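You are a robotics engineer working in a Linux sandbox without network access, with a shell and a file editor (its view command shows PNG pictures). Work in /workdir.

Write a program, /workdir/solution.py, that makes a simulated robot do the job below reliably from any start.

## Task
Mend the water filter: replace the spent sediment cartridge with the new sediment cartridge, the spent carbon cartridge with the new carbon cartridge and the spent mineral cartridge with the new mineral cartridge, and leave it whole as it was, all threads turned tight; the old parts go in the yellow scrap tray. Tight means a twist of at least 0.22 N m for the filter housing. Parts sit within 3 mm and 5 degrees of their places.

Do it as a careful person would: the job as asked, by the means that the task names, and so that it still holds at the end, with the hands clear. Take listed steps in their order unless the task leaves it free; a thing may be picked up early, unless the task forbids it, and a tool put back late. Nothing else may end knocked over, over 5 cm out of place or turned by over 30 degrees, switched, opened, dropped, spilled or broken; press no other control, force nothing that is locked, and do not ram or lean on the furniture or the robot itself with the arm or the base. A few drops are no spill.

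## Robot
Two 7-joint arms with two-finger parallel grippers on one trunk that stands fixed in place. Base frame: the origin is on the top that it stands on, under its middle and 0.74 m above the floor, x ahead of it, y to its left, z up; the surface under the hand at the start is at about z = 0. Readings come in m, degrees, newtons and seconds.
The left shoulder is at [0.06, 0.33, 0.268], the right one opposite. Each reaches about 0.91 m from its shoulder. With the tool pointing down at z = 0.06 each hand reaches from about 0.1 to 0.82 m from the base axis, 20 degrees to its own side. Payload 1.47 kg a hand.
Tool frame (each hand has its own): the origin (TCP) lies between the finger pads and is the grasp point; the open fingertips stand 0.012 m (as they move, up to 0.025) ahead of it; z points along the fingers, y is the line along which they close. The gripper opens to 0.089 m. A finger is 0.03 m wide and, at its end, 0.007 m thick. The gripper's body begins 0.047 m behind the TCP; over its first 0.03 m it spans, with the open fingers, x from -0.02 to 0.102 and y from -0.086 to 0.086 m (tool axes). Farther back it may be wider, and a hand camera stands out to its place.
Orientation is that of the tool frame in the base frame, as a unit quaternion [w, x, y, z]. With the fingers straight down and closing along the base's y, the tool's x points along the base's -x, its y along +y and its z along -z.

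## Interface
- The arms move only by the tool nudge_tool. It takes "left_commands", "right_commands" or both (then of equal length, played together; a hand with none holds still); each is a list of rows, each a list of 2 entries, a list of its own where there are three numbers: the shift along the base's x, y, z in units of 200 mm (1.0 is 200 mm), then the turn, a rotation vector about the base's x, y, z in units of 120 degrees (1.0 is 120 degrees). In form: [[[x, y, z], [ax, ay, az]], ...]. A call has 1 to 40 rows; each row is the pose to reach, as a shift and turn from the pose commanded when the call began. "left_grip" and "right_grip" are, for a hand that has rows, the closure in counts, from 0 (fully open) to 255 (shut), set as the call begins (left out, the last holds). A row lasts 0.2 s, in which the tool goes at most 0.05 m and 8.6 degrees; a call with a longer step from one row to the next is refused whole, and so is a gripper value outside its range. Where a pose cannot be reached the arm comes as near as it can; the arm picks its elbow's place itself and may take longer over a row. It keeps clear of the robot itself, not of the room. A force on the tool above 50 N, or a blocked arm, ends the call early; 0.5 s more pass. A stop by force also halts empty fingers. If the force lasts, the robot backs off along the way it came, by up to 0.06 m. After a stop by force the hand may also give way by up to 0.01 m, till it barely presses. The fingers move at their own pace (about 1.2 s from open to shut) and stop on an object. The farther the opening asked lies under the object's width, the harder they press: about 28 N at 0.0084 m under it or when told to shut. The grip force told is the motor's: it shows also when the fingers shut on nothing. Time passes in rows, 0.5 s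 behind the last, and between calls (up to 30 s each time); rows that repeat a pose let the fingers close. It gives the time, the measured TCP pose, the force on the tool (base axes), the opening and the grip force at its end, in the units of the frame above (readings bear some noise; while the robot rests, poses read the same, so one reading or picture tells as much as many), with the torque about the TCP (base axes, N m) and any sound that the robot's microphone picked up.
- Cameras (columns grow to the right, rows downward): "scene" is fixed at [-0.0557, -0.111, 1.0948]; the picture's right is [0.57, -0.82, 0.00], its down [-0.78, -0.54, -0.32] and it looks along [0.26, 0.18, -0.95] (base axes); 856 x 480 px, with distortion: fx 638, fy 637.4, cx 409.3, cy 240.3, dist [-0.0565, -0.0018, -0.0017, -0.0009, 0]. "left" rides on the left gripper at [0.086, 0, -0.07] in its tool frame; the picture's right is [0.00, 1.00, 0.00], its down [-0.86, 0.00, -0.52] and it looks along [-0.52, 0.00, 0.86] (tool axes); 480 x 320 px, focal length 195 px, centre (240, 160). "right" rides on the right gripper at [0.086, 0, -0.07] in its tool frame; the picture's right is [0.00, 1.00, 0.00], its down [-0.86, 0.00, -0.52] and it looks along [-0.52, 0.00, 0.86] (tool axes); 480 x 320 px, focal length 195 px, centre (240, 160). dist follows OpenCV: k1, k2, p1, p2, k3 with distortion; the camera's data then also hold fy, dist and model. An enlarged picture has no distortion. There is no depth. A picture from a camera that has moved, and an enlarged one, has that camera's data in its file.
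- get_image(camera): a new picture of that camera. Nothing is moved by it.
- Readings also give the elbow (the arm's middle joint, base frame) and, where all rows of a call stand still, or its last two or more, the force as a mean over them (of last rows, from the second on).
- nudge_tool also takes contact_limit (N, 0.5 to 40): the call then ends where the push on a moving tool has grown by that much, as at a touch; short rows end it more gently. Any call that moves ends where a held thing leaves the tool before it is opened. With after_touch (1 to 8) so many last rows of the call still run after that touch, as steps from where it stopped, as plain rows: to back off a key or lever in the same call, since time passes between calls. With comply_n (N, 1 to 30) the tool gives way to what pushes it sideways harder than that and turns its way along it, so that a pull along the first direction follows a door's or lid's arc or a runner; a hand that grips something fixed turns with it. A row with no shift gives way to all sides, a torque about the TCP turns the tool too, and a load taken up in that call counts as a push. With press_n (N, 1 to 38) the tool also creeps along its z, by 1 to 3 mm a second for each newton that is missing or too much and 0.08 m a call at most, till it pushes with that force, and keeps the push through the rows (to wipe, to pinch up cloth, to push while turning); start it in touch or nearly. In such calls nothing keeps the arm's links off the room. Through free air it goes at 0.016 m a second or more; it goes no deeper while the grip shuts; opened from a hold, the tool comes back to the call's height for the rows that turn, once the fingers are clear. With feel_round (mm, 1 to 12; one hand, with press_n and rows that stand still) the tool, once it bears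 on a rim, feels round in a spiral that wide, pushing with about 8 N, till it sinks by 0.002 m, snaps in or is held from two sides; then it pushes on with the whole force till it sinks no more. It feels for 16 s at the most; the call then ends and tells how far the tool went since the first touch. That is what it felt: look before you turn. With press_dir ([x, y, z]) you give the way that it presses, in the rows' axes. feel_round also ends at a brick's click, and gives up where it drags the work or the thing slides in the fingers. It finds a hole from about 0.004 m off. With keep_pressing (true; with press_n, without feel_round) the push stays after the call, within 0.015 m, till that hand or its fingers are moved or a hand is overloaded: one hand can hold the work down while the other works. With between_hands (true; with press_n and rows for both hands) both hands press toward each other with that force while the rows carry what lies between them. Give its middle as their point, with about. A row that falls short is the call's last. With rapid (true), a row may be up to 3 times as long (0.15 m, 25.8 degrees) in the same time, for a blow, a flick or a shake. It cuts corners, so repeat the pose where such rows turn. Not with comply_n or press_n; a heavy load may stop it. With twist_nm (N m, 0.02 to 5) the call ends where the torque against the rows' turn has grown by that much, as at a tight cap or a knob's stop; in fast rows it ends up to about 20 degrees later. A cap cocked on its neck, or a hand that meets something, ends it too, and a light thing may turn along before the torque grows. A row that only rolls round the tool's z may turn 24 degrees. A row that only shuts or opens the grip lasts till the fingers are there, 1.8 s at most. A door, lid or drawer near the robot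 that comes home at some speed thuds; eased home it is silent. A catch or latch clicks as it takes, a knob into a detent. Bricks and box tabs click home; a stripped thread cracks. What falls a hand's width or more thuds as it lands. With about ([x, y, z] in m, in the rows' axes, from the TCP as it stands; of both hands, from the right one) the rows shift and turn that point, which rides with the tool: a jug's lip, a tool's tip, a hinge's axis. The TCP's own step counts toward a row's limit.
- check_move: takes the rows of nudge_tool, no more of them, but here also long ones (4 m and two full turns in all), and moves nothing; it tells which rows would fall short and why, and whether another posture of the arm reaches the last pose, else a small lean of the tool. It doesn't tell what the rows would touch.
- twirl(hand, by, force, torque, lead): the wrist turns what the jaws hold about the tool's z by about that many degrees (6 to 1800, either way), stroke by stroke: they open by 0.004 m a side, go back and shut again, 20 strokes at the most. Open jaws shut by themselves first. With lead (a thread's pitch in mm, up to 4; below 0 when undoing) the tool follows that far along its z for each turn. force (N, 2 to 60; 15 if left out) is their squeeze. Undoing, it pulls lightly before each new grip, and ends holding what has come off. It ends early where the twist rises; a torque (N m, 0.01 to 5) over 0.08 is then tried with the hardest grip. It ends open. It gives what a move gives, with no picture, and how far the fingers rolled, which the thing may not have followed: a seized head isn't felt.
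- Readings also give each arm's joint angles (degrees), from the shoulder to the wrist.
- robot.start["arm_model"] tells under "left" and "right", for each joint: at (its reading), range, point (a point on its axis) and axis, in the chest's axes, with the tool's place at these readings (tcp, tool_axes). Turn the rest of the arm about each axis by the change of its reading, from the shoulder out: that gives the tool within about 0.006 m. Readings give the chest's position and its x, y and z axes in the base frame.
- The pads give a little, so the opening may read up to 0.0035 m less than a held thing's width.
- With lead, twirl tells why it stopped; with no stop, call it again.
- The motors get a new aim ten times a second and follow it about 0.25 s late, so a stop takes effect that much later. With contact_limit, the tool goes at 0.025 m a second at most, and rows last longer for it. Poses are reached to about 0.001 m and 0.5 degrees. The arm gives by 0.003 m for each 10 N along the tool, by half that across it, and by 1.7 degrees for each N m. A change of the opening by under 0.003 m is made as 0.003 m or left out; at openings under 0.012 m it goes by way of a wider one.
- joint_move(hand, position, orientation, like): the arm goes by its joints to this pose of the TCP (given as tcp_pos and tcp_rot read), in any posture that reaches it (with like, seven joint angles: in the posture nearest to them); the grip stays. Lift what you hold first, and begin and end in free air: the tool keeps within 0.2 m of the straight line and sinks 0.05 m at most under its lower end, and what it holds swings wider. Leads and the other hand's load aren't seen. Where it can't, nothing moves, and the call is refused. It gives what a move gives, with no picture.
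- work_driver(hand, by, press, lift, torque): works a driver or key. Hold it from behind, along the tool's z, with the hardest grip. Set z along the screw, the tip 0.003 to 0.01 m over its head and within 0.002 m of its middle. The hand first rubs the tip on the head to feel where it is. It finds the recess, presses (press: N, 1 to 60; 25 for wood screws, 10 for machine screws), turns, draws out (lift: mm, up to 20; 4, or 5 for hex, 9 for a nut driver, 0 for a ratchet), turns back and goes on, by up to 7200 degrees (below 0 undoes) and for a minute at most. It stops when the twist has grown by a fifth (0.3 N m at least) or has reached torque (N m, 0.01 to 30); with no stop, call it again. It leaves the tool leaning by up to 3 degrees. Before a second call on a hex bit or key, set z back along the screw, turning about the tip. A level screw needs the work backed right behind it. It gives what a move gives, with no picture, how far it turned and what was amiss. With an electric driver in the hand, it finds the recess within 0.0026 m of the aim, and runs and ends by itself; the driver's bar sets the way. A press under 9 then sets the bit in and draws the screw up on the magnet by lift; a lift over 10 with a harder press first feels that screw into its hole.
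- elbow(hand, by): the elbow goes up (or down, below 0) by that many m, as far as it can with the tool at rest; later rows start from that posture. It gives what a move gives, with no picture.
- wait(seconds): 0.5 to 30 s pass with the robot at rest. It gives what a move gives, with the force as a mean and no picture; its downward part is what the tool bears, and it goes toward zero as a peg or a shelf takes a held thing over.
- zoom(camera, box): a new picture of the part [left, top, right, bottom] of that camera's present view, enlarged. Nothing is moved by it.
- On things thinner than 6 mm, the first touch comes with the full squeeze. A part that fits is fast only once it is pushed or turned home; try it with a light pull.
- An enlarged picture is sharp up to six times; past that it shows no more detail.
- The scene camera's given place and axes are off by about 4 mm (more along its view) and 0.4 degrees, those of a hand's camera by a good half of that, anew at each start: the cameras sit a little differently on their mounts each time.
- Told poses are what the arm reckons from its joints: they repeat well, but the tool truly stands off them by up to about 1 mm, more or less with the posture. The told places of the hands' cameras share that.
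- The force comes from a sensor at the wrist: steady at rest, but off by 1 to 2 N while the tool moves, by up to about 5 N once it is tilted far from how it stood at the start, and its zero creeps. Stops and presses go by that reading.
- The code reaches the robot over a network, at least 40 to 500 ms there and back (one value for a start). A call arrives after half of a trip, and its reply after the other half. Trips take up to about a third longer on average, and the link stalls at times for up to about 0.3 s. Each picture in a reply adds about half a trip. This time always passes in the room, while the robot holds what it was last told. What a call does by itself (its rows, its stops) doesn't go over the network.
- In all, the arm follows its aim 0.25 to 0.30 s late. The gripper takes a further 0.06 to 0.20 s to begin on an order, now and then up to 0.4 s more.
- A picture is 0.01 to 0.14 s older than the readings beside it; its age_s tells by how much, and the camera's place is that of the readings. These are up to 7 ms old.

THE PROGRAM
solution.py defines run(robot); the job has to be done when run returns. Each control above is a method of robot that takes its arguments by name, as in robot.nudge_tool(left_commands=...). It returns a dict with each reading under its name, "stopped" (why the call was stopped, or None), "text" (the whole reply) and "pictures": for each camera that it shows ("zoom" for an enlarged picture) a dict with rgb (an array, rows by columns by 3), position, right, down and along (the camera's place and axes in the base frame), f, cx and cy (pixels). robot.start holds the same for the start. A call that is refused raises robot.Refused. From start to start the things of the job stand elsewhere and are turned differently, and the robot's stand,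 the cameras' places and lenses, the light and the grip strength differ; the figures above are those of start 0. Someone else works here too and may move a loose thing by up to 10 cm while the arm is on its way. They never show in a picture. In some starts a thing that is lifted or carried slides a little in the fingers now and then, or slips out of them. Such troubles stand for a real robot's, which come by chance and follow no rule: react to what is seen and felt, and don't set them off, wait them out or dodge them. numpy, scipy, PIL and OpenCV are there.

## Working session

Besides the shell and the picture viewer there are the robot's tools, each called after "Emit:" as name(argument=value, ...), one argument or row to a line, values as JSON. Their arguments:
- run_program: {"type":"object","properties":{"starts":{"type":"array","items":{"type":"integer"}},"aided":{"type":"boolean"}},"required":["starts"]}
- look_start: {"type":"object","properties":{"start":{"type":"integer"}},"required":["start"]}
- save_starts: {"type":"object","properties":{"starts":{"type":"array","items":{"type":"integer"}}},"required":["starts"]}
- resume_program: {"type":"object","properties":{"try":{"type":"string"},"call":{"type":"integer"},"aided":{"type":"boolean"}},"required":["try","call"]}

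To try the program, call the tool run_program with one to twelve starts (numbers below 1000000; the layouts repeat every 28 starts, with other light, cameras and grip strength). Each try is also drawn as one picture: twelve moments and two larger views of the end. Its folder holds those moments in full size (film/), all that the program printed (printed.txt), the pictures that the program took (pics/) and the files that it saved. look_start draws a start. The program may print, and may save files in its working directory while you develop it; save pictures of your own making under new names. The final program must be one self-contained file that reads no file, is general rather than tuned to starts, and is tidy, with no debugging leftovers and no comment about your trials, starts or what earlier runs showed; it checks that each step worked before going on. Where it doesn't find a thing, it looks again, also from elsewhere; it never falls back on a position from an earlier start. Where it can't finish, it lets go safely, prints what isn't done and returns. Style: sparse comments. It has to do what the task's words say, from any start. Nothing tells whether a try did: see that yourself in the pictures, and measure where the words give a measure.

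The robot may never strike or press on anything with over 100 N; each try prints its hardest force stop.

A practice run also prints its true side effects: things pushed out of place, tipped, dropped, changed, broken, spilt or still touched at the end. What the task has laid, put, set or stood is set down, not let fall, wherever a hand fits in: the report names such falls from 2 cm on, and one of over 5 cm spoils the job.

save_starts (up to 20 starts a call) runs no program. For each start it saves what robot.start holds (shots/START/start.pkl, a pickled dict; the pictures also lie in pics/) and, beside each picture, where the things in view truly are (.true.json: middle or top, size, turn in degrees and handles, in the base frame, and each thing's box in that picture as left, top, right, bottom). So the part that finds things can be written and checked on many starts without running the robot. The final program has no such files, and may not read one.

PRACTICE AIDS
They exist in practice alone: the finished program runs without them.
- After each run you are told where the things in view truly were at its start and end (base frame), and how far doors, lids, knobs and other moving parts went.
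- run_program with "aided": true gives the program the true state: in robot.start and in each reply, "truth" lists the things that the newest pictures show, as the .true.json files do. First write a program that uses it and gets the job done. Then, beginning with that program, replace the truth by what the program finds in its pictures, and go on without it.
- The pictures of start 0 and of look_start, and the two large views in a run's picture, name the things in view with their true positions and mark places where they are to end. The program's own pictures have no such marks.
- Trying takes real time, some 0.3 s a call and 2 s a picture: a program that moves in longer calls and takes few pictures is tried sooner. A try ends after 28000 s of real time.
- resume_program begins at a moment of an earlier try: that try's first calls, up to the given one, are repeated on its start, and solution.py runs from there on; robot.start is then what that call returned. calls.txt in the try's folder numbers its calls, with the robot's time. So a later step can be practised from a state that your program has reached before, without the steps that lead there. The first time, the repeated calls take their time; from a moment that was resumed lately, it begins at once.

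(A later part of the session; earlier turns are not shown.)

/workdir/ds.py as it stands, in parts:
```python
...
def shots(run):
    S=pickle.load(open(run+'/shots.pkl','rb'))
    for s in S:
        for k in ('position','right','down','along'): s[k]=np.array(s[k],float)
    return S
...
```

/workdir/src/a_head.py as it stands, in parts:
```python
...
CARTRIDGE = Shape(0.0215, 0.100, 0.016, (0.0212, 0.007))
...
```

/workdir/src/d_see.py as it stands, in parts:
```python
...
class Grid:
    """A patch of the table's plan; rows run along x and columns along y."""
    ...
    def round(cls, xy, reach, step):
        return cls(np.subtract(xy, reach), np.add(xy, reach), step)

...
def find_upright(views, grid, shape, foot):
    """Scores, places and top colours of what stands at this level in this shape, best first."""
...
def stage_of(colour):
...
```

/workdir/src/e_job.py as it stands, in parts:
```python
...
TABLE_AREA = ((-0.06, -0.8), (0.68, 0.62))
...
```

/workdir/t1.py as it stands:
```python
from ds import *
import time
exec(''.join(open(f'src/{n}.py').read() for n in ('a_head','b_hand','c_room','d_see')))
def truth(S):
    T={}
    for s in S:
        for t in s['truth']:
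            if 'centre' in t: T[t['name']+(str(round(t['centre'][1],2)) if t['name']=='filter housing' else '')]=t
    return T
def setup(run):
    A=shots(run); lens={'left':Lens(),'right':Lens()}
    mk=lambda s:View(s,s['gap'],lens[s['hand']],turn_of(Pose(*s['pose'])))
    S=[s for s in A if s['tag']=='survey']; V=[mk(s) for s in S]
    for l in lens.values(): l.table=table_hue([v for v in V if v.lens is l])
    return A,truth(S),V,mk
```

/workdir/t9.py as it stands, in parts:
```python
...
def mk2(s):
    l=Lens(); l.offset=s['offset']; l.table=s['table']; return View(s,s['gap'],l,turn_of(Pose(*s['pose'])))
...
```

Emit:
run_program(
  starts=[100,101,102,103,104,105,106,107,108,109,110,111],
  aided=false,
)

```text
start 100: the program ran to its end; ended at 62 s after 39 calls; force stops 0; side effects: none; picture: runs/020_start100/film.png
truly, at the start (base frame, m): new sediment cartridge middle [0.317, 0.167, 0.05], turned 20.0 degrees; new carbon cartridge middle [0.115, -0.012, 0.05], turned -93.0 degrees; new mineral cartridge middle [0.549, 0.09, 0.05], turned -178.0 degrees; filter housing middle [0.32, -0.02, 0.091], turned -90.0 degrees; filter housing middle [0.32, -0.12, 0.091], turned -90.0 degrees; filter housing middle [0.32, -0.22, 0.091], turned -90.0 degrees; spent sediment cartridge middle [0.32, -0.02, 0.08], turned -90.0 degrees; spent carbon cartridge middle [0.32, -0.12, 0.08], turned -90.0 degrees; spent mineral cartridge middle [0.32, -0.22, 0.08], turned -90.0 degrees; yellow scrap tray top [0.25, -0.443, 0.004], turned -104.0 degrees; water filter leaflet middle [0.613, -0.198, 0.133], turned -87.0 degrees; yellow scrap tray middle [0.25, -0.443, 0.018], turned -104.0 degrees; water filter base middle [0.32, -0.14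, 0.088], turned -90.0 degrees; spindle bridge middle [0.425, 0.32, 0.01], turned -90.0 degrees; mill top board middle [0.31, 0.29, 0.017], turned -90.0 degrees
truly, at the end (base frame, m): new sediment cartridge middle [0.317, 0.167, 0.05], turned 20.0 degrees; new carbon cartridge middle [0.115, -0.012, 0.05], turned -93.0 degrees; new mineral cartridge middle [0.549, 0.09, 0.05], turned -178.0 degrees; filter housing middle [0.32, -0.02, 0.091], turned -90.0 degrees; filter housing middle [0.32, -0.12, 0.091], turned -90.0 degrees; filter housing middle [0.32, -0.22, 0.091], turned -90.0 degrees; spent sediment cartridge middle [0.32, -0.02, 0.08], turned -90.0 degrees; spent carbon cartridge middle [0.32, -0.12, 0.08], turned -90.0 degrees; spent mineral cartridge middle [0.32, -0.22, 0.08], turned -90.0 degrees; yellow scrap tray top [0.25, -0.443, 0.004], turned -104.0 degrees
Stopped: cannot see the new carbon cartridge
Not done: no cartridge is replaced
elbow -0.3351 time 61.8

start 101: the program ran to its end; ended at 618 s after 364 calls; force stops 0; side effects: none; picture: runs/020_start101/film.png
truly, at the start (base frame, m): new sediment cartridge middle [0.429, 0.021, 0.05], turned -91.0 degrees; new carbon cartridge middle [0.248, 0.184, 0.05], turned -10.0 degrees; new mineral cartridge middle [0.171, -0.04, 0.05], turned -134.0 degrees; filter housing middle [0.32, 0.08, 0.091], turned -90.0 degrees; filter housing middle [0.32, -0.02, 0.091], turned -90.0 degrees; filter housing middle [0.32, -0.12, 0.091], turned -90.0 degrees; spent sediment cartridge middle [0.32, 0.08, 0.08], turned -90.0 degrees; spent carbon cartridge middle [0.32, -0.02, 0.08], turned -90.0 degrees; spent mineral cartridge middle [0.32, -0.12, 0.08],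 turned -90.0 degrees; yellow scrap tray top [0.405, -0.336, 0.004], turned -97.0 degrees; yellow scrap tray middle [0.405, -0.336, 0.018], turned -97.0 degrees; water filter leaflet middle [0.587, 0.058, 0.133], turned -90.0 degrees; water filter base middle [0.32, -0.04, 0.088], turned -90.0 degrees
truly, at the end (base frame, m): new sediment cartridge middle [0.32, 0.079, 0.08], turned -91.0 degrees; new carbon cartridge middle [0.32, -0.021, 0.08], turned -41.0 degrees; new mineral cartridge middle [0.319, -0.121, 0.08], turned -150.0 degrees; filter housing middle [0.32, 0.08, 0.091], turned 72.0 degrees; filter housing middle [0.32, -0.02, 0.091], turned 68.0 degrees; filter housing middle [0.32, -0.12, 0.091], turned 71.0 degrees; spent sediment cartridge middle [0.34, -0.359, 0.054], turned -152.0 degrees; spent carbon cartridge middle [0.392, -0.361, 0.054], turned -146.0 degrees; spent mineral cartridge middle [0.471, -0.37, 0.054], turned -149.0 degrees; yellow scrap tray top [0.405, -0.336, 0.004], turned -97.0 degrees
The filter is mended.
elbow -0.4349 time 618.0

start 102: the program ran to its end; ended at 732 s after 359 calls; force stops 0; side effects: none; picture: runs/020_start102/film.png
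truly, at the start (base frame, m): new sediment cartridge middle [0.157, -0.062, 0.05], turned -62.0 degrees; new carbon cartridge middle [0.105, 0.166, 0.05], turned 86.0 degrees; new mineral cartridge middle [0.375, 0.253, 0.05], turned -53.0 degrees; filter housing middle [0.32, 0.08, 0.091], turned -90.0 degrees; filter housing middle [0.32, -0.02, 0.091], turned -90.0 degrees; filter housing middle [0.32, -0.12, 0.091], turned -90.0 degrees; spent sediment cartridge middle [0.32, 0.08, 0.08], turned -90.0 degrees; spent carbon cartridge middle [0.32, -0.02, 0.08], turned -90.0 degrees; spent mineral cartridge middle [0.32, -0.12, 0.08], turned -90.0 degrees; yellow scrap tray top [0.305, -0.347, 0.004], turned -112.0 degrees; yellow scrap tray middle [0.305, -0.347, 0.018], turned -112.0 degrees; water filter leaflet middle [0.568, -0.021, 0.133], turned -86.0 degrees; water filter base middle [0.32, -0.04, 0.088], turned -90.0 degrees
truly, at the end (base frame, m): new sediment cartridge middle [0.32, 0.081, 0.08], turned -74.0 degrees; new carbon cartridge middle [0.32, -0.021, 0.08], turned 106.0 degrees; new mineral cartridge middle [0.32, -0.12, 0.08], turned 22.0 degrees; filter housing middle [0.32, 0.08, 0.091], turned 72.0 degrees; filter housing middle [0.32, -0.02, 0.091], turned 72.0 degrees; filter housing middle [0.32, -0.12, 0.091], turned 71.0 degrees; spent sediment cartridge middle [0.295, -0.375, 0.054], turned -158.0 degrees; spent carbon cartridge middle [0.354, -0.398, 0.054], turned -154.0 degrees; spent mineral cartridge middle [0.379, -0.343, 0.054], turned -102.0 degrees; yellow scrap tray top [0.305, -0.347, 0.004], turned -112.0 degrees
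The filter is mended.
elbow -0.492 time 732.1

start 103: the program ran to its end; ended at 605 s after 354 calls; force stops 0; side effects: none; picture: runs/020_start103/film.png
truly, at the start (base frame, m): new sediment cartridge middle [0.171, 0.142, 0.05], turned -112.0 degrees; new carbon cartridge middle [0.356, 0.341, 0.05], turned 49.0 degrees; new mineral cartridge middle [0.461, 0.388, 0.05], turned -61.0 degrees; filter housing middle [0.32, 0.18, 0.091], turned -90.0 degrees; filter housing middle [0.32, 0.08, 0.091], turned -90.0 degrees; filter housing middle [0.32, -0.02, 0.091], turned -90.0 degrees; spent sediment cartridge middle [0.32, 0.18, 0.08], turned -90.0 degrees; spent carbon cartridge middle [0.32, 0.08, 0.08], turned -90.0 degrees; spent mineral cartridge middle [0.32, -0.02, 0.08], turned -90.0 degrees; yellow scrap tray top [0.304, -0.238, 0.004], turned -102.0 degrees; spindle bridge middle [0.425, 0.52, 0.01], turned -90.0 degrees; mill top board middle [0.31, 0.49, 0.017], turned -90.0 degrees; water filter base middle [0.32, 0.06, 0.088], turned -90.0 degrees; grounds drawer middle [0.433, 0.66, 0.028], turned -90.0 degrees; yellow scrap tray middle [0.304, -0.238, 0.018], turned -102.0 degrees; mill back wall middle [0.29, 0.595, 0.031], turned 0.0 degrees
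truly, at the end (base frame, m): new sediment cartridge middle [0.319, 0.18, 0.08], turned -97.0 degrees; new carbon cartridge middle [0.319, 0.08, 0.08], turned -12.0 degrees; new mineral cartridge middle [0.32, -0.019, 0.08], turned -18.0 degrees; filter housing middle [0.32, 0.18, 0.091], turned 54.0 degrees; filter housing middle [0.32, 0.08, 0.091], turned 71.0 degrees; filter housing middle [0.32, -0.02, 0.091], turned 70.0 degrees; spent sediment cartridge middle [0.375, -0.223, 0.054], turned -105.0 degrees; spent carbon cartridge middle [0.357, -0.277, 0.054], turned -92.0 degrees; spent mineral cartridge middle [0.303, -0.214, 0.054], turned -178.0 degrees; yellow scrap tray top [0.305, -0.238, 0.004], turned -102.0 degrees
The filter is mended.
elbow -0.3532 time 605.1

start 104: the program ran to its end; ended at 753 s after 358 calls; force stops 0; side effects: none; picture: runs/020_start104/film.png
truly, at the start (base frame, m): new sediment cartridge middle [0.275, 0.34, 0.05], turned 111.0 degrees; new carbon cartridge middle [0.176, 0.115, 0.05], turned 19.0 degrees; new mineral cartridge middle [0.399, 0.361, 0.05], turned 29.0 degrees; filter housing middle [0.32, 0.18, 0.091], turned -90.0 degrees; filter housing middle [0.32, 0.08, 0.091], turned -90.0 degrees; filter housing middle [0.32, -0.02, 0.091], turned -90.0 degrees; spent sediment cartridge middle [0.32, 0.18, 0.08], turned -90.0 degrees; spent carbon cartridge middle [0.32, 0.08, 0.08], turned -90.0 degrees; spent mineral cartridge middle [0.32, -0.02, 0.08], turned -90.0 degrees; yellow scrap tray top [0.281, -0.272, 0.004], turned -69.0 degrees; spindle bridge middle [0.425, 0.52, 0.01], turned -90.0 degrees; mill top board middle [0.31, 0.49, 0.017], turned -90.0 degrees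; water filter leaflet middle [0.648, 0.105, 0.133], turned -86.0 degrees; mill back wall middle [0.29, 0.595, 0.031], turned 0.0 degrees; grounds drawer middle [0.433, 0.66, 0.028], turned -90.0 degrees; water filter base middle [0.32, 0.06, 0.088], turned -90.0 degrees
truly, at the end (base frame, m): new sediment cartridge middle [0.32, 0.18, 0.08], turned 63.0 degrees; new carbon cartridge middle [0.319, 0.079, 0.08], turned 36.0 degrees; new mineral cartridge middle [0.319, -0.02, 0.08], turned 75.0 degrees; filter housing middle [0.32, 0.18, 0.091], turned 41.0 degrees; filter housing middle [0.32, 0.08, 0.091], turned 64.0 degrees; filter housing middle [0.32, -0.02, 0.091], turned 75.0 degrees; spent sediment cartridge middle [0.333, -0.223, 0.054], turned -109.0 degrees; spent carbon cartridge middle [0.349, -0.272, 0.054], turned 149.0 degrees; spent mineral cartridge middle [0.286, -0.301, 0.054], turned -133.0 degrees; yellow scrap tray top [0.281, -0.272, 0.004], turned -69.0 degrees
The filter is mended.
elbow -0.3521 time 753.2

start 105: the program ran to its end; ended at 673 s after 365 calls; force stops 0; side effects: none; picture: runs/020_start105/film.png
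truly, at the start (base frame, m): new sediment cartridge middle [0.154, 0.115, 0.05], turned -74.0 degrees; new carbon cartridge middle [0.36, 0.366, 0.05], turned 59.0 degrees; new mineral cartridge middle [0.168, 0.258, 0.05], turned 7.0 degrees; filter housing middle [0.32, 0.18, 0.091], turned -90.0 degrees; filter housing middle [0.32, 0.08, 0.091], turned -90.0 degrees; filter housing middle [0.32, -0.02, 0.091], turned -90.0 degrees; spent sediment cartridge middle [0.32, 0.18, 0.08], turned -90.0 degrees; spent carbon cartridge middle [0.32, 0.08, 0.08], turned -90.0 degrees; spent mineral cartridge middle [0.32, -0.02, 0.08], turned -90.0 degrees; yellow scrap tray top [0.325, -0.228, 0.004], turned -89.0 degrees; water filter base middle [0.32, 0.06, 0.088], turned -90.0 degrees; water filter leaflet middle [0.63, 0.008, 0.133], turned -89.0 degrees; yellow scrap tray middle [0.325, -0.228, 0.018], turned -89.0 degrees; mill top board middle [0.31, 0.49, 0.017], turned -90.0 degrees; spindle bridge middle [0.425, 0.52, 0.01], turned -90.0 degrees; mill back wall middle [0.29, 0.595, 0.031], turned 0.0 degrees
truly, at the end (base frame, m): new sediment cartridge middle [0.321, 0.181, 0.08], turned -53.0 degrees; new carbon cartridge middle [0.319, 0.081, 0.08], turned 38.0 degrees; new mineral cartridge middle [0.319, -0.018, 0.08], turned 107.0 degrees; filter housing middle [0.32, 0.181, 0.091], turned -57.0 degrees; filter housing middle [0.32, 0.081, 0.091], turned 70.0 degrees; filter housing middle [0.32, -0.019, 0.091], turned 73.0 degrees; spent sediment cartridge middle [0.391, -0.197, 0.054], turned -103.0 degrees; spent carbon cartridge middle [0.384, -0.254, 0.054], turned -71.0 degrees; spent mineral cartridge middle [0.32, -0.202, 0.054], turned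 -163.0 degrees; yellow scrap tray top [0.325, -0.228, 0.004], turned -89.0 degrees
The filter is mended.
elbow -0.3518 time 673.1

start 106: the program ran to its end; ended at 634 s after 366 calls; force stops 0; side effects: none; picture: runs/020_start106/film.png
truly, at the start (base frame, m): new sediment cartridge middle [0.076, 0.197, 0.05], turned 158.0 degrees; new carbon cartridge middle [0.38, 0.155, 0.05], turned 14.0 degrees; new mineral cartridge middle [0.22, 0.408, 0.05], turned 159.0 degrees; filter housing middle [0.27, 0.23, 0.091], turned -90.0 degrees; filter housing middle [0.27, 0.13, 0.091], turned -90.0 degrees; filter housing middle [0.27, 0.03, 0.091], turned -90.0 degrees; spent sediment cartridge middle [0.27, 0.23, 0.08], turned -90.0 degrees; spent carbon cartridge middle [0.27, 0.13, 0.08], turned -90.0 degrees; spent mineral cartridge middle [0.27, 0.03, 0.08], turned -90.0 degrees; yellow scrap tray top [0.251, -0.207, 0.004], turned -108.0 degrees; spindle bridge middle [0.375, 0.57, 0.01], turned -90.0 degrees; water filter leaflet middle [0.56, 0.25, 0.133], turned -81.0 degrees; mill top board middle [0.26, 0.54, 0.017], turned -90.0 degrees; mill back wall middle [0.24, 0.645, 0.031], turned 0.0 degrees; grounds drawer middle [0.383, 0.71, 0.028], turned -90.0 degrees; water filter base middle [0.27, 0.11, 0.088], turned -90.0 degrees
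truly, at the end (base frame, m): new sediment cartridge middle [0.271, 0.23, 0.08], turned -87.0 degrees; new carbon cartridge middle [0.27, 0.13, 0.08], turned -1.0 degrees; new mineral cartridge middle [0.27, 0.03, 0.08], turned -162.0 degrees; filter housing middle [0.27, 0.23, 0.091], turned 56.0 degrees; filter housing middle [0.27, 0.13, 0.091], turned 72.0 degrees; filter housing middle [0.27, 0.03, 0.091], turned 72.0 degrees; spent sediment cartridge middle [0.32, -0.201, 0.054], turned -113.0 degrees; spent carbon cartridge middle [0.255, -0.176, 0.054], turned -100.0 degrees; spent mineral cartridge middle [0.302, -0.253, 0.054], turned 110.0 degrees; yellow scrap tray top [0.251, -0.207, 0.004], turned -108.0 degrees
The filter is mended.
elbow -0.334 time 634.3

start 107: the program ran to its end; ended at 610 s after 358 calls; force stops 0; side effects: none; picture: runs/020_start107/film.png
truly, at the start (base frame, m): new sediment cartridge middle [0.143, 0.129, 0.05], turned 130.0 degrees; new carbon cartridge middle [0.068, 0.174, 0.05], turned -68.0 degrees; new mineral cartridge middle [0.389, 0.216, 0.05], turned 154.0 degrees; filter housing middle [0.32, 0.08, 0.091], turned -90.0 degrees; filter housing middle [0.32, -0.02, 0.091], turned -90.0 degrees; filter housing middle [0.32, -0.12, 0.091], turned -90.0 degrees; spent sediment cartridge middle [0.32, 0.08, 0.08], turned -90.0 degrees; spent carbon cartridge middle [0.32, -0.02, 0.08], turned -90.0 degrees; spent mineral cartridge middle [0.32, -0.12, 0.08], turned -90.0 degrees; yellow scrap tray top [0.282, -0.333, 0.004], turned -93.0 degrees; yellow scrap tray middle [0.282, -0.333, 0.018], turned -93.0 degrees; water filter base middle [0.32, -0.04, 0.088], turned -90.0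 degrees; water filter leaflet middle [0.631, 0.001, 0.133], turned -85.0 degrees; mill top board middle [0.31, 0.39, 0.017], turned -90.0 degrees; spindle bridge middle [0.425, 0.42, 0.01], turned -90.0 degrees
truly, at the end (base frame, m): new sediment cartridge middle [0.319, 0.08, 0.08], turned 153.0 degrees; new carbon cartridge middle [0.32, -0.02, 0.08], turned -33.0 degrees; new mineral cartridge middle [0.32, -0.121, 0.08], turned -127.0 degrees; filter housing middle [0.32, 0.08, 0.091], turned 72.0 degrees; filter housing middle [0.32, -0.02, 0.091], turned 72.0 degrees; filter housing middle [0.32, -0.12, 0.091], turned 73.0 degrees; spent sediment cartridge middle [0.347, -0.365, 0.054], turned -154.0 degrees; spent carbon cartridge middle [0.35, -0.305, 0.054], turned 149.0 degrees; spent mineral cartridge middle [0.276, -0.357, 0.054], turned -151.0 degrees; yellow scrap tray top [0.282, -0.333, 0.004], turned -93.0 degrees
The filter is mended.
elbow -0.4848 time 610.2

start 108: the program ran to its end; ended at 656 s after 390 calls; force stops 0; side effects: none; picture: runs/020_start108/film.png
truly, at the start (base frame, m): new sediment cartridge middle [0.481, 0.04, 0.05], turned -98.0 degrees; new carbon cartridge middle [0.446, -0.173, 0.05], turned -24.0 degrees; new mineral cartridge middle [0.191, 0.034, 0.05], turned -95.0 degrees; filter housing middle [0.32, -0.02, 0.091], turned -90.0 degrees; filter housing middle [0.32, -0.12, 0.091], turned -90.0 degrees; filter housing middle [0.32, -0.22, 0.091], turned -90.0 degrees; spent sediment cartridge middle [0.32, -0.02, 0.08], turned -90.0 degrees; spent carbon cartridge middle [0.32, -0.12, 0.08], turned -90.0 degrees; spent mineral cartridge middle [0.32, -0.22, 0.08],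 turned -90.0 degrees; yellow scrap tray top [0.257, -0.442, 0.004], turned -83.0 degrees; yellow scrap tray middle [0.257, -0.442, 0.018], turned -83.0 degrees; water filter leaflet middle [0.639, -0.034, 0.133], turned -93.0 degrees; water filter base middle [0.32, -0.14, 0.088], turned -90.0 degrees; mill top board middle [0.31, 0.29, 0.017], turned -90.0 degrees; spindle bridge middle [0.425, 0.32, 0.01], turned -90.0 degrees; mill back wall middle [0.29, 0.395, 0.031], turned 0.0 degrees
truly, at the end (base frame, m): new sediment cartridge middle [0.32, -0.021, 0.08], turned -90.0 degrees; new carbon cartridge middle [0.321, -0.12, 0.08], turned -24.0 degrees; new mineral cartridge middle [0.321, -0.219, 0.08], turned -117.0 degrees; filter housing middle [0.32, -0.02, 0.091], turned 72.0 degrees; filter housing middle [0.32, -0.12, 0.091], turned 72.0 degrees; filter housing middle [0.32, -0.22, 0.091], turned -120.0 degrees; spent sediment cartridge middle [0.26, -0.478, 0.054], turned -178.0 degrees; spent carbon cartridge middle [0.32, -0.403, 0.054], turned -145.0 degrees; spent mineral cartridge middle [0.187, -0.476, 0.054], turned -177.0 degrees; yellow scrap tray top [0.258, -0.442, 0.004], turned -83.0 degrees
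EVENT 538.6 right stopped in row 5 (right hand): the held thing left the tool; the comma
The filter is mended.
elbow -0.4849 time 656.3

start 109: the program ran to its end; ended at 608 s after 353 calls; force stops 0; side effects: none; picture: runs/020_start109/film.png
truly, at the start (base frame, m): new sediment cartridge middle [0.311, 0.0, 0.05], turned 130.0 degrees; new carbon cartridge middle [0.172, -0.184, 0.05], turned 116.0 degrees; new mineral cartridge middle [0.47, -0.178, 0.05], turned 103.0 degrees; filter housing middle [0.32, -0.12, 0.091], turned -90.0 degrees; filter housing middle [0.32, -0.22, 0.091], turned -90.0 degrees; filter housing middle [0.32, -0.32, 0.091], turned -90.0 degrees; spent sediment cartridge middle [0.32, -0.12, 0.08], turned -90.0 degrees; spent carbon cartridge middle [0.32, -0.22, 0.08], turned -90.0 degrees; spent mineral cartridge middle [0.32, -0.32, 0.08], turned -90.0 degrees; yellow scrap tray top [0.24, -0.564, 0.004], turned -115.0 degrees; yellow scrap tray middle [0.24, -0.564, 0.018], turned -115.0 degrees; water filter leaflet middle [0.64, -0.135, 0.133], turned -85.0 degrees; water filter base middle [0.32, -0.24, 0.088], turned -90.0 degrees; mill top board middle [0.31, 0.19, 0.017], turned -90.0 degrees
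truly, at the end (base frame, m): new sediment cartridge middle [0.32, -0.12, 0.08], turned 115.0 degrees; new carbon cartridge middle [0.319, -0.22, 0.08], turned 103.0 degrees; new mineral cartridge middle [0.32, -0.319, 0.08], turned 115.0 degrees; filter housing middle [0.32, -0.12, 0.091], turned 73.0 degrees; filter housing middle [0.32, -0.22, 0.091], turned 86.0 degrees; filter housing middle [0.32, -0.32, 0.091], turned 117.0 degrees; spent sediment cartridge middle [0.171, -0.56, 0.054], turned 167.0 degrees; spent carbon cartridge middle [0.29, -0.616, 0.054], turned -179.0 degrees; spent mineral cartridge middle [0.228, -0.59, 0.054], turned 166.0 degrees; yellow scrap tray top [0.24, -0.564, 0.004], turned -115.0 degrees
The filter is mended.
elbow -0.5819 time 607.9

start 110: the program ran to its end; ended at 623 s after 360 calls; force stops 0; side effects: none; picture: runs/020_start110/film.png
truly, at the start (base frame, m): new sediment cartridge middle [0.238, 0.306, 0.05], turned 30.0 degrees; new carbon cartridge middle [0.128, 0.166, 0.05], turned 134.0 degrees; new mineral cartridge middle [0.353, 0.311, 0.05], turned -133.0 degrees; filter housing middle [0.32, 0.18, 0.091], turned -90.0 degrees; filter housing middle [0.32, 0.08, 0.091], turned -90.0 degrees; filter housing middle [0.32, -0.02, 0.091], turned -90.0 degrees; spent sediment cartridge middle [0.32, 0.18, 0.08], turned -90.0 degrees; spent carbon cartridge middle [0.32, 0.08, 0.08], turned -90.0 degrees; spent mineral cartridge middle [0.32, -0.02, 0.08], turned -90.0 degrees; yellow scrap tray top [0.27, -0.255, 0.004], turned -67.0 degrees; water filter base middle [0.32, 0.06, 0.088], turned -90.0 degrees; water filter leaflet middle [0.622, 0.057, 0.133], turned -78.0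 degrees; yellow scrap tray middle [0.27, -0.255, 0.018], turned -67.0 degrees; mill top board middle [0.31, 0.49, 0.017], turned -90.0 degrees; spindle bridge middle [0.425, 0.52, 0.01], turned -90.0 degrees
truly, at the end (base frame, m): new sediment cartridge middle [0.319, 0.18, 0.08], turned -7.0 degrees; new carbon cartridge middle [0.319, 0.08, 0.08], turned 157.0 degrees; new mineral cartridge middle [0.32, -0.019, 0.08], turned -78.0 degrees; filter housing middle [0.319, 0.18, 0.091], turned 56.0 degrees; filter housing middle [0.32, 0.08, 0.091], turned 71.0 degrees; filter housing middle [0.32, -0.02, 0.091], turned 73.0 degrees; spent sediment cartridge middle [0.32, -0.204, 0.054], turned -109.0 degrees; spent carbon cartridge middle [0.336, -0.255, 0.054], turned 154.0 degrees; spent mineral cartridge middle [0.276, -0.281, 0.054], turned -128.0 degrees; yellow scrap tray top [0.27, -0.255, 0.004], turned -67.0 degrees
The filter is mended.
elbow -0.3631 time 623.2

start 111: the program ran to its end; ended at 707 s after 399 calls; force stops 0; side effects: none; picture: runs/020_start111/film.png
truly, at the start (base frame, m): new sediment cartridge middle [0.12, -0.095, 0.05], turned -64.0 degrees; new carbon cartridge middle [0.286, -0.017, 0.05], turned -98.0 degrees; new mineral cartridge middle [0.295, 0.073, 0.05], turned 3.0 degrees; filter housing middle [0.32, -0.12, 0.091], turned -90.0 degrees; filter housing middle [0.32, -0.22, 0.091], turned -90.0 degrees; filter housing middle [0.32, -0.32, 0.091], turned -90.0 degrees; spent sediment cartridge middle [0.32, -0.12, 0.08], turned -90.0 degrees; spent carbon cartridge middle [0.32, -0.22, 0.08], turned -90.0 degrees; spent mineral cartridge middle [0.32, -0.32, 0.08], turned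 -90.0 degrees; water filter leaflet middle [0.601, -0.236, 0.133], turned -74.0 degrees; spindle bridge middle [0.425, 0.22, 0.01], turned -90.0 degrees; water filter base middle [0.32, -0.24, 0.088], turned -90.0 degrees; mill top board middle [0.31, 0.19, 0.017], turned -90.0 degrees; yellow scrap tray middle [0.216, -0.545, 0.018], turned -97.0 degrees
truly, at the end (base frame, m): new sediment cartridge middle [0.32, -0.119, 0.08], turned -102.0 degrees; new carbon cartridge middle [0.32, -0.219, 0.08], turned -114.0 degrees; new mineral cartridge middle [0.321, -0.319, 0.08], turned 24.0 degrees; filter housing middle [0.32, -0.12, 0.091], turned 180.0 degrees; filter housing middle [0.32, -0.22, 0.091], turned 70.0 degrees; filter housing middle [0.32, -0.32, 0.091], turned 128.0 degrees; spent sediment cartridge middle [0.153, -0.561, 0.054], turned 163.0 degrees; spent carbon cartridge middle [0.287, -0.58, 0.054], turned -175.0 degrees; spent mineral cartridge middle [0.2, -0.518, 0.024], turned -97.0 degrees; yellow scrap tray top [0.216, -0.545, 0.004], turned -97.0 degrees
EVENT 592.0 right stopped (right hand): the held thing left the tool; the commanded pose
The filter is mended.
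elbow -0.5061 time 707.2
```

```bash
cd /workdir && cat ds.py t9.py | head -60; cat runs/020_start100/log.txt | cut -c1-200 | grep -v "^  [0-9]" | head -40; for s in 101 102 103 104 105 106 107 108 109 110 111; do echo -n "$s: "; grep -B6 "^SCREW" runs/020_start$s/log.txt | grep -o "Tz=[-0-9.]*" | tr '\n' ' '; echo; done
```

```text
import pickle,glob,numpy as np,cv2
RUNS=sorted(glob.glob('runs/014_start*')+glob.glob('runs/015_start*')+glob.glob('runs/016_start*'))
def shots(run):
    S=pickle.load(open(run+'/shots.pkl','rb'))
    for s in S:
        for k in ('position','right','down','along'): s[k]=np.array(s[k],float)
    return S
def sheet(ims,out,cols,w=None,labels=None):
    ims=[np.ascontiguousarray(i if i.ndim==3 else np.dstack([i]*3)).astype(np.uint8) for i in ims]
    if w: ims=[cv2.resize(i,(w,int(i.shape[0]*w/i.shape[1])),interpolation=cv2.INTER_AREA) for i in ims]
    H=max(i.shape[0] for i in ims);W=max(i.shape[1] for i in ims)
    rows=-(-len(ims)//cols);o=np.zeros((rows*H,cols*W,3),np.uint8)
    for k,i in enumerate(ims):
        if labels: cv2.putText(i,str(labels[k]),(3,12),0,0.4,(255,0,0),1)
        o[k//cols*H:k//cols*H+i.shape[0],k%cols*W:k%cols*W+i.shape[1]]=i
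    cv2.imwrite(out,o[...,::-1])
from t1 import *
import sys
def mk2(s):
    l=Lens(); l.offset=s['offset']; l.table=s['table']; return View(s,s['gap'],l,turn_of(Pose(*s['pose'])))
if __name__=='__main__':
  ims=[];lab=[]
  for run in ('runs/017_start13','runs/017_start18'):
    for i,s in enumerate(shots(run)):
        if s['tag'].endswith('reach_round/spot') or 'calib' in s['tag']:
            p=Pose(*s['pose']); c=[t for t in s['truth'] if 'centre' in t and ('cartridge' in t['name'] or 'housing' in t['name'])]
            t=min(c,key=lambda t:dist(t['centre'][:2],p.pos[:2])-0.05*t['centre'][2]); sh=HOUSING if 'hous' in t['name'] else CARTRIDGE
            v=mk2(s); xy=np.array(t['centre'][:2]); z=t['centre'][2]+sh.height/2
            sc,e=fit_top(v,xy,z,sh); u=-heading(p.yaw); d=(e-xy)*1000
            print(run[-2:],s['hand'][0],t['name'][:9],round(d@u,1),round(d@[-u[1],u[0]],1),end=' | ')
            if sh is CARTRIDGE and run.endswith('13'):
                g=Grid.round(xy,0.03,0.00025); im=v.sample(v.rgb,g.at(z))[0].copy()
                for r in sh.rings: cv2.circle(im,(120,120),int(r/0.00025),(255,0,0),1)
                ims.append(im); lab.append(f'{d.round(1)}')
    print()
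  sheet(ims,'pics/a.png',4,None,lab)
  shot 0 survey/look_round
  shot 1 survey/look_round
  shot 2 survey/look_round
  shot 3 survey/look_round
  shot 4 survey/look_round
  shot 5 survey/look_round
  shot 6 survey/look_round
  shot 7 survey/look_round
FIND_SEATS (Grid) -> ([ 0.32  -0.022],[ 0.322 -0.124],[ 0.322 -0.224]) 0.6s
FIND_TRAY (Grid) -> (0.9148,[ 0.2469 -0.4464],-14.7528) 0.4s
  shot 8 survey/look_round
  shot 9 survey/look_round
  shot 10 survey/look_round
  shot 11 survey/look_round
  shot 12 survey/look_round
  shot 13 survey/look_round
  shot 14 survey/look_round
  shot 15 survey/look_round
FIND_SEATS (Grid) -> ([ 0.32  -0.022],[ 0.322 -0.124],[ 0.322 -0.224]) 1.1s
FIND_TRAY (Grid) -> (0.9203,[ 0.2481 -0.4476],-14.2245) 0.4s
101: Tz=0.42 Tz=0.03 Tz=0.0 Tz=0.4 Tz=0.03 Tz=0.02 Tz=0.37 Tz=-0.01 Tz=-0.02 
102: Tz=0.39 Tz=0.0 Tz=0.0 Tz=0.38 Tz=0.0 Tz=0.01 Tz=0.37 Tz=0.0 Tz=0.0 
103: Tz=0.41 Tz=0.0 Tz=0.0 Tz=0.4 Tz=0.01 Tz=0.01 Tz=0.4 Tz=0.01 Tz=0.01 
104: Tz=0.4 Tz=-0.01 Tz=-0.01 Tz=0.36 Tz=-0.01 Tz=-0.01 Tz=0.38 Tz=-0.01 Tz=-0.01 
105: Tz=0.53 Tz=-0.01 Tz=-0.01 Tz=0.37 Tz=0.0 Tz=-0.01 Tz=0.36 Tz=0.0 Tz=0.0 
106: Tz=0.4 Tz=0.01 Tz=0.0 Tz=0.38 Tz=0.0 Tz=-0.01 Tz=0.36 Tz=0.0 Tz=-0.01 
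107: Tz=0.38 Tz=0.0 Tz=-0.01 Tz=0.4 Tz=0.0 Tz=0.0 Tz=0.34 Tz=-0.01 Tz=-0.02 
108: Tz=0.39 Tz=-0.01 Tz=0.0 Tz=0.4 Tz=0.0 Tz=0.0 Tz=0.41 Tz=-0.01 Tz=0.02 
109: Tz=0.38 Tz=0.0 Tz=0.0 Tz=0.39 Tz=0.0 Tz=0.0 Tz=0.38 Tz=0.01 Tz=0.01 
110: Tz=0.39 Tz=0.0 Tz=-0.01 Tz=0.37 Tz=-0.01 Tz=-0.01 Tz=0.37 Tz=0.0 Tz=0.0 
111: Tz=0.38 Tz=0.01 Tz=0.01 Tz=0.4 Tz=0.0 Tz=0.01 Tz=0.41 Tz=0.02 Tz=0.01 
```

View /workdir/runs/020_start100/film.png

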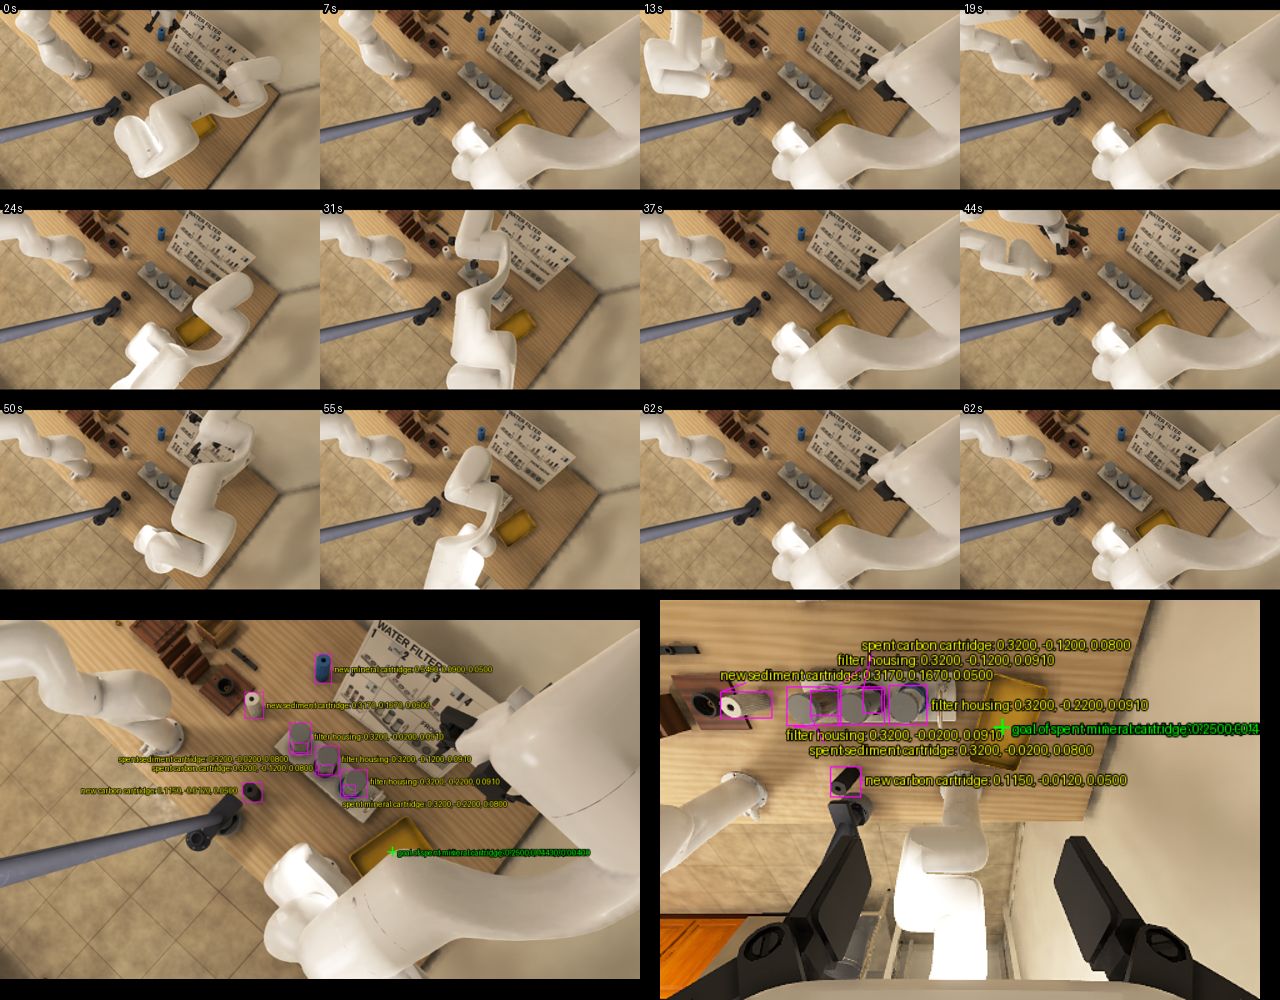

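```bash
cd /workdir && cat t1.py | head -40; cat > t20.py <<'E'
from t9 import *
import sys
for st in sys.argv[1:]:
    S=shots('runs/'+st); V=[mk2(s) for s in S if s['tag'].startswith('survey')]
    for h in ('left','right'):
        t=[s['table'] for s in S if s['hand']==h and s['table'] is not None][-1]
        for v,s in zip(V,S):
            if s['hand']==h: v.lens.table=t
    fine=Grid(*TABLE_AREA,0.002)
    print(st,end=': ')
    for sc,xy,c in find_upright(V[:8],fine,CARTRIDGE,0.0)[:5]: print(f'{sc:.2f}',xy.round(2),c.round().astype(int),stage_of(c),end=' | ')
    print()
E
python3 t20.py $(cd runs; ls -d 020_*)
```

```text
from ds import *
import time
exec(''.join(open(f'src/{n}.py').read() for n in ('a_head','b_hand','c_room','d_see')))
def truth(S):
    T={}
    for s in S:
        for t in s['truth']:
            if 'centre' in t: T[t['name']+(str(round(t['centre'][1],2)) if t['name']=='filter housing' else '')]=t
    return T
def setup(run):
    A=shots(run); lens={'left':Lens(),'right':Lens()}
    mk=lambda s:View(s,s['gap'],lens[s['hand']],turn_of(Pose(*s['pose'])))
    S=[s for s in A if s['tag']=='survey']; V=[mk(s) for s in S]
    for l in lens.values(): l.table=table_hue([v for v in V if v.lens is l])
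    return A,truth(S),V,mkTraceback (most recent call last):
  File "/workdir/t20.py", line 9, in <module>
    fine=Grid(*TABLE_AREA,0.002)
               ^^^^^^^^^^
NameError: name 'TABLE_AREA' is not defined
```

```bash
cd /workdir && sed -i "s/('a_head','b_hand','c_room','d_see')/('a_head','b_hand','c_room','d_see','e_job')/" t1.py && python3 t20.py $(cd runs; ls -d 020_*)
```

```text
020_start100: 1.10 [0.32 0.17] [238 221 196] sediment | 1.02 [0.55 0.09] [ 78 113 148] mineral | 0.37 [ 0.11 -0.01] [62 57 51] carbon | -0.02 [0.31 0.28] [87 68 51] None | -0.04 [0.42 0.44] [146 104  63] None | 
020_start101: 1.27 [ 0.17 -0.04] [ 70 103 138] mineral | 1.21 [0.25 0.18] [69 66 64] carbon | 0.78 [0.43 0.02] [190 179 168] sediment | 0.23 [0.36 0.53] [169 139 108] sediment | 0.16 [0.31 0.39] [43 39 38] carbon | 
020_start102: 1.44 [0.37 0.25] [ 69 107 151] mineral | 1.23 [0.11 0.17] [43 41 38] carbon | 1.19 [ 0.16 -0.06] [258 263 256] sediment | 0.33 [0.31 0.39] [49 46 43] carbon | 0.08 [0.52 0.11] [226 236 236] sediment | 
020_start103: 1.59 [0.46 0.39] [ 70 105 136] mineral | 1.54 [0.35 0.34] [62 59 51] carbon | 1.39 [0.17 0.14] [186 183 163] sediment | 0.04 [ 0.52 -0.04] [141 132 113] sediment | -0.04 [0.53 0.01] [188 180 153] sediment | 
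020_start104: 1.50 [0.4  0.36] [ 78 115 158] mineral | 1.46 [0.27 0.34] [225 216 197] sediment | 1.25 [0.18 0.11] [64 61 56] carbon | 0.19 [0.28 0.53] [56 36 22] None | 0.04 [0.56 0.02] [136 126 107] sediment | 
020_start105: 1.35 [0.36 0.37] [60 57 53] carbon | 1.35 [0.17 0.26] [ 68 107 152] mineral | 0.95 [0.15 0.12] [153 143 123] sediment | -0.04 [ 0.54 -0.06] [137 126 108] sediment | -0.24 [ 0.54 -0.1 ] [138 127 109] sediment | 
020_start106: 1.51 [0.22 0.41] [ 89 125 157] mineral | 1.31 [0.38 0.16] [55 51 43] carbon | 0.53 [0.08 0.2 ] [165 152 127] sediment | 0.11 [0.5  0.38] [197 185 161] sediment | -0.02 [0.49 0.14] [159 151 124] sediment | 
020_start107: 1.41 [0.39 0.22] [ 75 114 152] mineral | 1.25 [0.14 0.13] [187 179 165] sediment | 0.93 [0.06 0.18] [57 56 54] carbon | 0.09 [ 0.55 -0.08] [130 118 101] sediment | -0.04 [0.31 0.4 ] [51 44 38] carbon | 
020_start108: 1.58 [0.19 0.03] [ 60  85 112] mineral | 1.51 [ 0.45 -0.17] [50 46 40] carbon | 1.21 [0.48 0.04] [211 199 175] sediment | 0.07 [0.31 0.28] [78 58 45] None | 0.02 [ 0.54 -0.1 ] [125 116 101] sediment | Traceback (most recent call last):
  File "/workdir/t20.py", line 6, in <module>
    t=[s['table'] for s in S if s['hand']==h and s['table'] is not None][-1]
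      ~~~~~~~~~~~~~~~~~~~~~~~~~~~~~~~~~~~~~~~~~~~~~~~~~~~~~~~~~~~~~~~~~~^^^^
IndexError: list index out of range
```

```bash
cd /workdir && for s in 108 111; do echo == $s; grep -n -B7 -A16 "left the tool" runs/020_start$s/log.txt | cut -c1-190 | sed 's/ el=.*\] / /'; done
```

```text
== 108
427-SPOT (right,<new mineral cartridge [0.1911 0.0342] 0.000 None>) -> None 0.0s
428-  532.3 r n=4 p=[0.1908, 0.034, 0.1399] F=[-0.1, -0.2, -0.3] Tz=0.01 g=0.0643   
429-  535.1 r n=4 p=[0.1915, 0.0341, 0.0841] F=[0.5, -0.2, -0.2] Tz=-0.01 g=0.0643 {'contact_limit': 5.0}  
430-FEEL_DOWN (([0.1911 0.0342 0.084 ],-109.9325,0.0000),5.0000) -> 0.0000 0.0s
431-  537.1 r n=1 p=[0.1913, 0.0342, 0.084] F=[0.2, 0.0, 0.0] Tz=-0.01 g=0.0428 {'right_grip': 255}  
432-  shot 54 step/carry
433-TOP_HEIGHT (([0.1911 0.0342 0.084 ],-109.9325,0.0000),(0.0215,0.1000,0.0160,(0.0212,0.0070))) -> 0.0165 0.0s
434:  538.6 r n=11 p=[0.1908, 0.0335, 0.1676] F=[0.1, -0.2, -0.3] Tz=-0.01 g=0.0256  stopped in row 5 (right hand): the held thing left the tool; t
435-  540.4 r n=1 p=[0.1912, 0.0338, 0.1675] F=[0.3, 0.1, -0.2] Tz=-0.01 g=0.0652 {'right_grip': 69}  
436-  542.2 r n=6 p=[0.1907, 0.0335, 0.23] F=[0.0, -0.3, -0.5] Tz=0.0 g=0.0652   
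437-  547.8 r n=0 p=[0.2385, -0.5329, 0.5802] F=[0.4, 0.1, -0.3] Tz=0.0 g=0.0652   
438-  550.8 l n=0 p=[0.1905, 0.0333, 0.3304] F=[0.0, -0.7, -0.3] Tz=0.0 g=0.08   
439-  552.0 l n=1 p=[0.1908, 0.0335, 0.3303] F=[0.3, -0.7, 0.0] Tz=0.0 g=0.0888 {'left_grip': 0}  
440-  shot 55 recover/views_over
441-  553.9 l n=6 p=[0.191, 0.0333, 0.3298] F=[-0.1, -1.0, 0.2] Tz=0.01 g=0.0888 {'left_grip': 0}  
442-  shot 56 recover/views_over
443-  555.8 l n=6 p=[0.191, 0.0335, 0.331] F=[0.0, -0.7, 0.0] Tz=0.0 g=0.0888 {'left_grip': 0}  
444-  shot 57 recover/views_over
445-FIND_TRAY (Grid) -> (0.3021,[ 0.259  -0.4236],7.6048) 0.1s
446-CANDIDATES ((View,View,View),Grid,<new mineral cartridge [0.1908 0.0335] 0.000 None>) -> ((1.6378,[0.1908 0.0335],0.0000,None),(0.2409,[0.3139 0.0205],0.0103,[ 0.9991  0.0182 -0.0372]),(
447-SEARCH (<new mineral cartridge [0.1908 0.0335] 0.000 None>,(View,View,View)) -> None 3.5s
448-RECOVER (<new mineral cartridge [0.1908 0.0335] 0.000 None>) -> None 3.7s
449-  562.1 l n=0 p=[0.2378, 0.5329, 0.58] F=[0.2, -0.7, -0.3] Tz=0.0 g=0.0888   
450-PLAN (<new mineral cartridge [0.1908 0.0335] 0.000 None>,((seat,[ 0.3209 -0.2198],0.0300,0.0000))) -> (right,([0.1908 0.0335 0.084 ],-109.7905,0.0000),(0.0000,0.0840)) 0.2s
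== 111
448-  582.2 r n=4 p=[0.2954, 0.074, 0.1395] F=[-0.1, 0.1, -0.5] Tz=0.02 g=0.0644   
449-  585.1 r n=4 p=[0.2959, 0.0734, 0.0835] F=[0.0, -0.3, -0.5] Tz=0.01 g=0.0644 {'contact_limit': 5.0}  
450-FEEL_DOWN (([0.2956 0.074  0.084 ],-59.9572,0.0000),5.0000) -> 0.0000 0.0s
451-  587.4 r n=1 p=[0.2959, 0.0735, 0.0838] F=[0.0, -0.3, -0.3] Tz=0.02 g=0.0425 {'right_grip': 255}  
452-  shot 60 step/carry
453-TOP_HEIGHT (([0.2956 0.074  0.084 ],-59.9572,0.0000),(0.0215,0.1000,0.0160,(0.0212,0.0070))) -> 0.0175 0.0s
454-  590.5 r n=11 p=[0.2957, 0.0732, 0.2839] F=[0.0, -0.1, -2.0] Tz=0.01 g=0.0425   
455:  592.0 r n=0 p=[0.3694, -0.0865, 0.304] F=[6.3, -6.1, 2.5] Tz=0.01 g=0.0129  stopped (right hand): the held thing left the tool; the commanded
456-  593.9 r n=1 p=[0.3626, -0.0772, 0.3016] F=[-0.1, -0.3, -0.5] Tz=0.02 g=0.0644 {'right_grip': 69}  
457-  595.2 r n=3 p=[0.3626, -0.0772, 0.3016] F=[0.1, -0.2, -0.5] Tz=0.02 g=0.0644   
458-  599.5 r n=0 p=[0.3697, -0.0867, 0.3292] F=[-0.3, 0.0, -0.5] Tz=0.01 g=0.0644   
459-  600.8 r n=1 p=[0.3696, -0.0865, 0.3292] F=[-0.3, -0.3, -0.4] Tz=0.01 g=0.0885 {'right_grip': 0}  
460-  shot 61 recover/views_over
461-  602.9 r n=6 p=[0.3695, -0.0862, 0.3301] F=[-0.2, -0.3, -0.5] Tz=0.02 g=0.0885 {'right_grip': 0}  
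462-  shot 62 recover/views_over
463-  605.1 r n=6 p=[0.3695, -0.0867, 0.3294] F=[-0.2, -0.4, -0.5] Tz=0.02 g=0.0885 {'right_grip': 0}  
464-  shot 63 recover/views_over
465-FIND_TRAY (Grid) -> (0.3576,[ 0.2099 -0.5284],-5.2354) 0.1s
466-CANDIDATES ((View,View,View),Grid,<new mineral cartridge [ 0.3694 -0.0865] 0.000 None>) -> ((1.7292,[0.3414 0.0095],0.0000,None),(0.1571,[0.3354 0.0426],-0.0035,[-0.2112  0.967  -0.1426]
467-SEARCH (<new mineral cartridge [0.3414 0.0095] 0.000 None>,(View,View,View)) -> None 2.8s
468-RECOVER (<new mineral cartridge [0.3414 0.0095] 0.000 None>) -> None 3.0s
469-PLAN (<new mineral cartridge [0.3414 0.0095] 0.000 None>,((seat,[ 0.3205 -0.3189],0.0300,0.0000))) -> (right,([0.3414 0.0095 0.084 ],-129.6542,0.0000),(0.0000,0.0840)) 0.2s
470-CALIBRATE (right) -> None 0.0s
471-  611.6 r n=0 p=[0.3415, 0.0101, 0.2297] F=[-0.2, -0.4, -0.2] Tz=0.01 g=0.0885   
```

```bash
cd /workdir && grep -l "left the tool" runs/*/log.txt | head -30; for f in $(grep -l "left the tool" runs/01[0-8]*/log.txt); do echo $f; grep -B2 "left the tool" $f | cut -c1-110; done
```

```text
runs/015_start15/log.txt
runs/016_start3/log.txt
runs/019_start0/log.txt
runs/020_start108/log.txt
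runs/020_start111/log.txt
runs/015_start15/log.txt
  60.8 l n=4 p=[0.414, 0.0923, 0.084] F=[0.0, 0.5, -0.1] T=[-0.06, 0.02, 0.01] g=0.0647 el=[0.1271, 0.286, 0.5
  63.0 l n=1 p=[0.414, 0.0923, 0.0844] F=[0.1, 0.3, 0.5] T=[-0.01, 0.04, 0.01] g=0.0429 el=[0.1258, 0.2872, 0.
  64.6 l n=8 p=[0.4138, 0.0925, 0.19] F=[-0.1, 0.0, -0.3] T=[0.02, -0.01, 0.01] g=0.002 el=[0.0781, 0.3161, 0.
runs/016_start3/log.txt
  453.5 r n=0 p=[0.4501, -0.5007, 0.3073] F=[0.1, -0.2, -0.6] T=[0.03, 0.03, 0.01] g=0.0573 el=[0.0591, -0.33,
INHAND carried filter housing (array([-0.0002, -0.0006,  0.0493]), 0, 150.0) 0.0573
  455.9 r n=7 p=[0.4496, -0.5002, 0.2202] F=[0.6, -0.6, 0.1] T=[0.1, 0.07, 0.01] g=0.007 el=[0.0711, -0.3348, 
--
  471.8 r n=4 p=[0.4527, -0.4698, 0.1118] F=[0.4, 0.0, 0.0] T=[0.02, 0.05, 0.02] g=0.08 el=[0.111, -0.3482, 0.
  474.1 r n=1 p=[0.4528, -0.47, 0.1123] F=[0.2, -0.2, 0.1] T=[0.05, 0.03, 0.02] g=0.0573 el=[0.1101, -0.3481, 
  477.4 r n=10 p=[0.4531, -0.4703, 0.3067] F=[0.5, -0.6, -0.5] T=[0.07, 0.03, 0.02] g=0.0413 el=[0.051, -0.326
```

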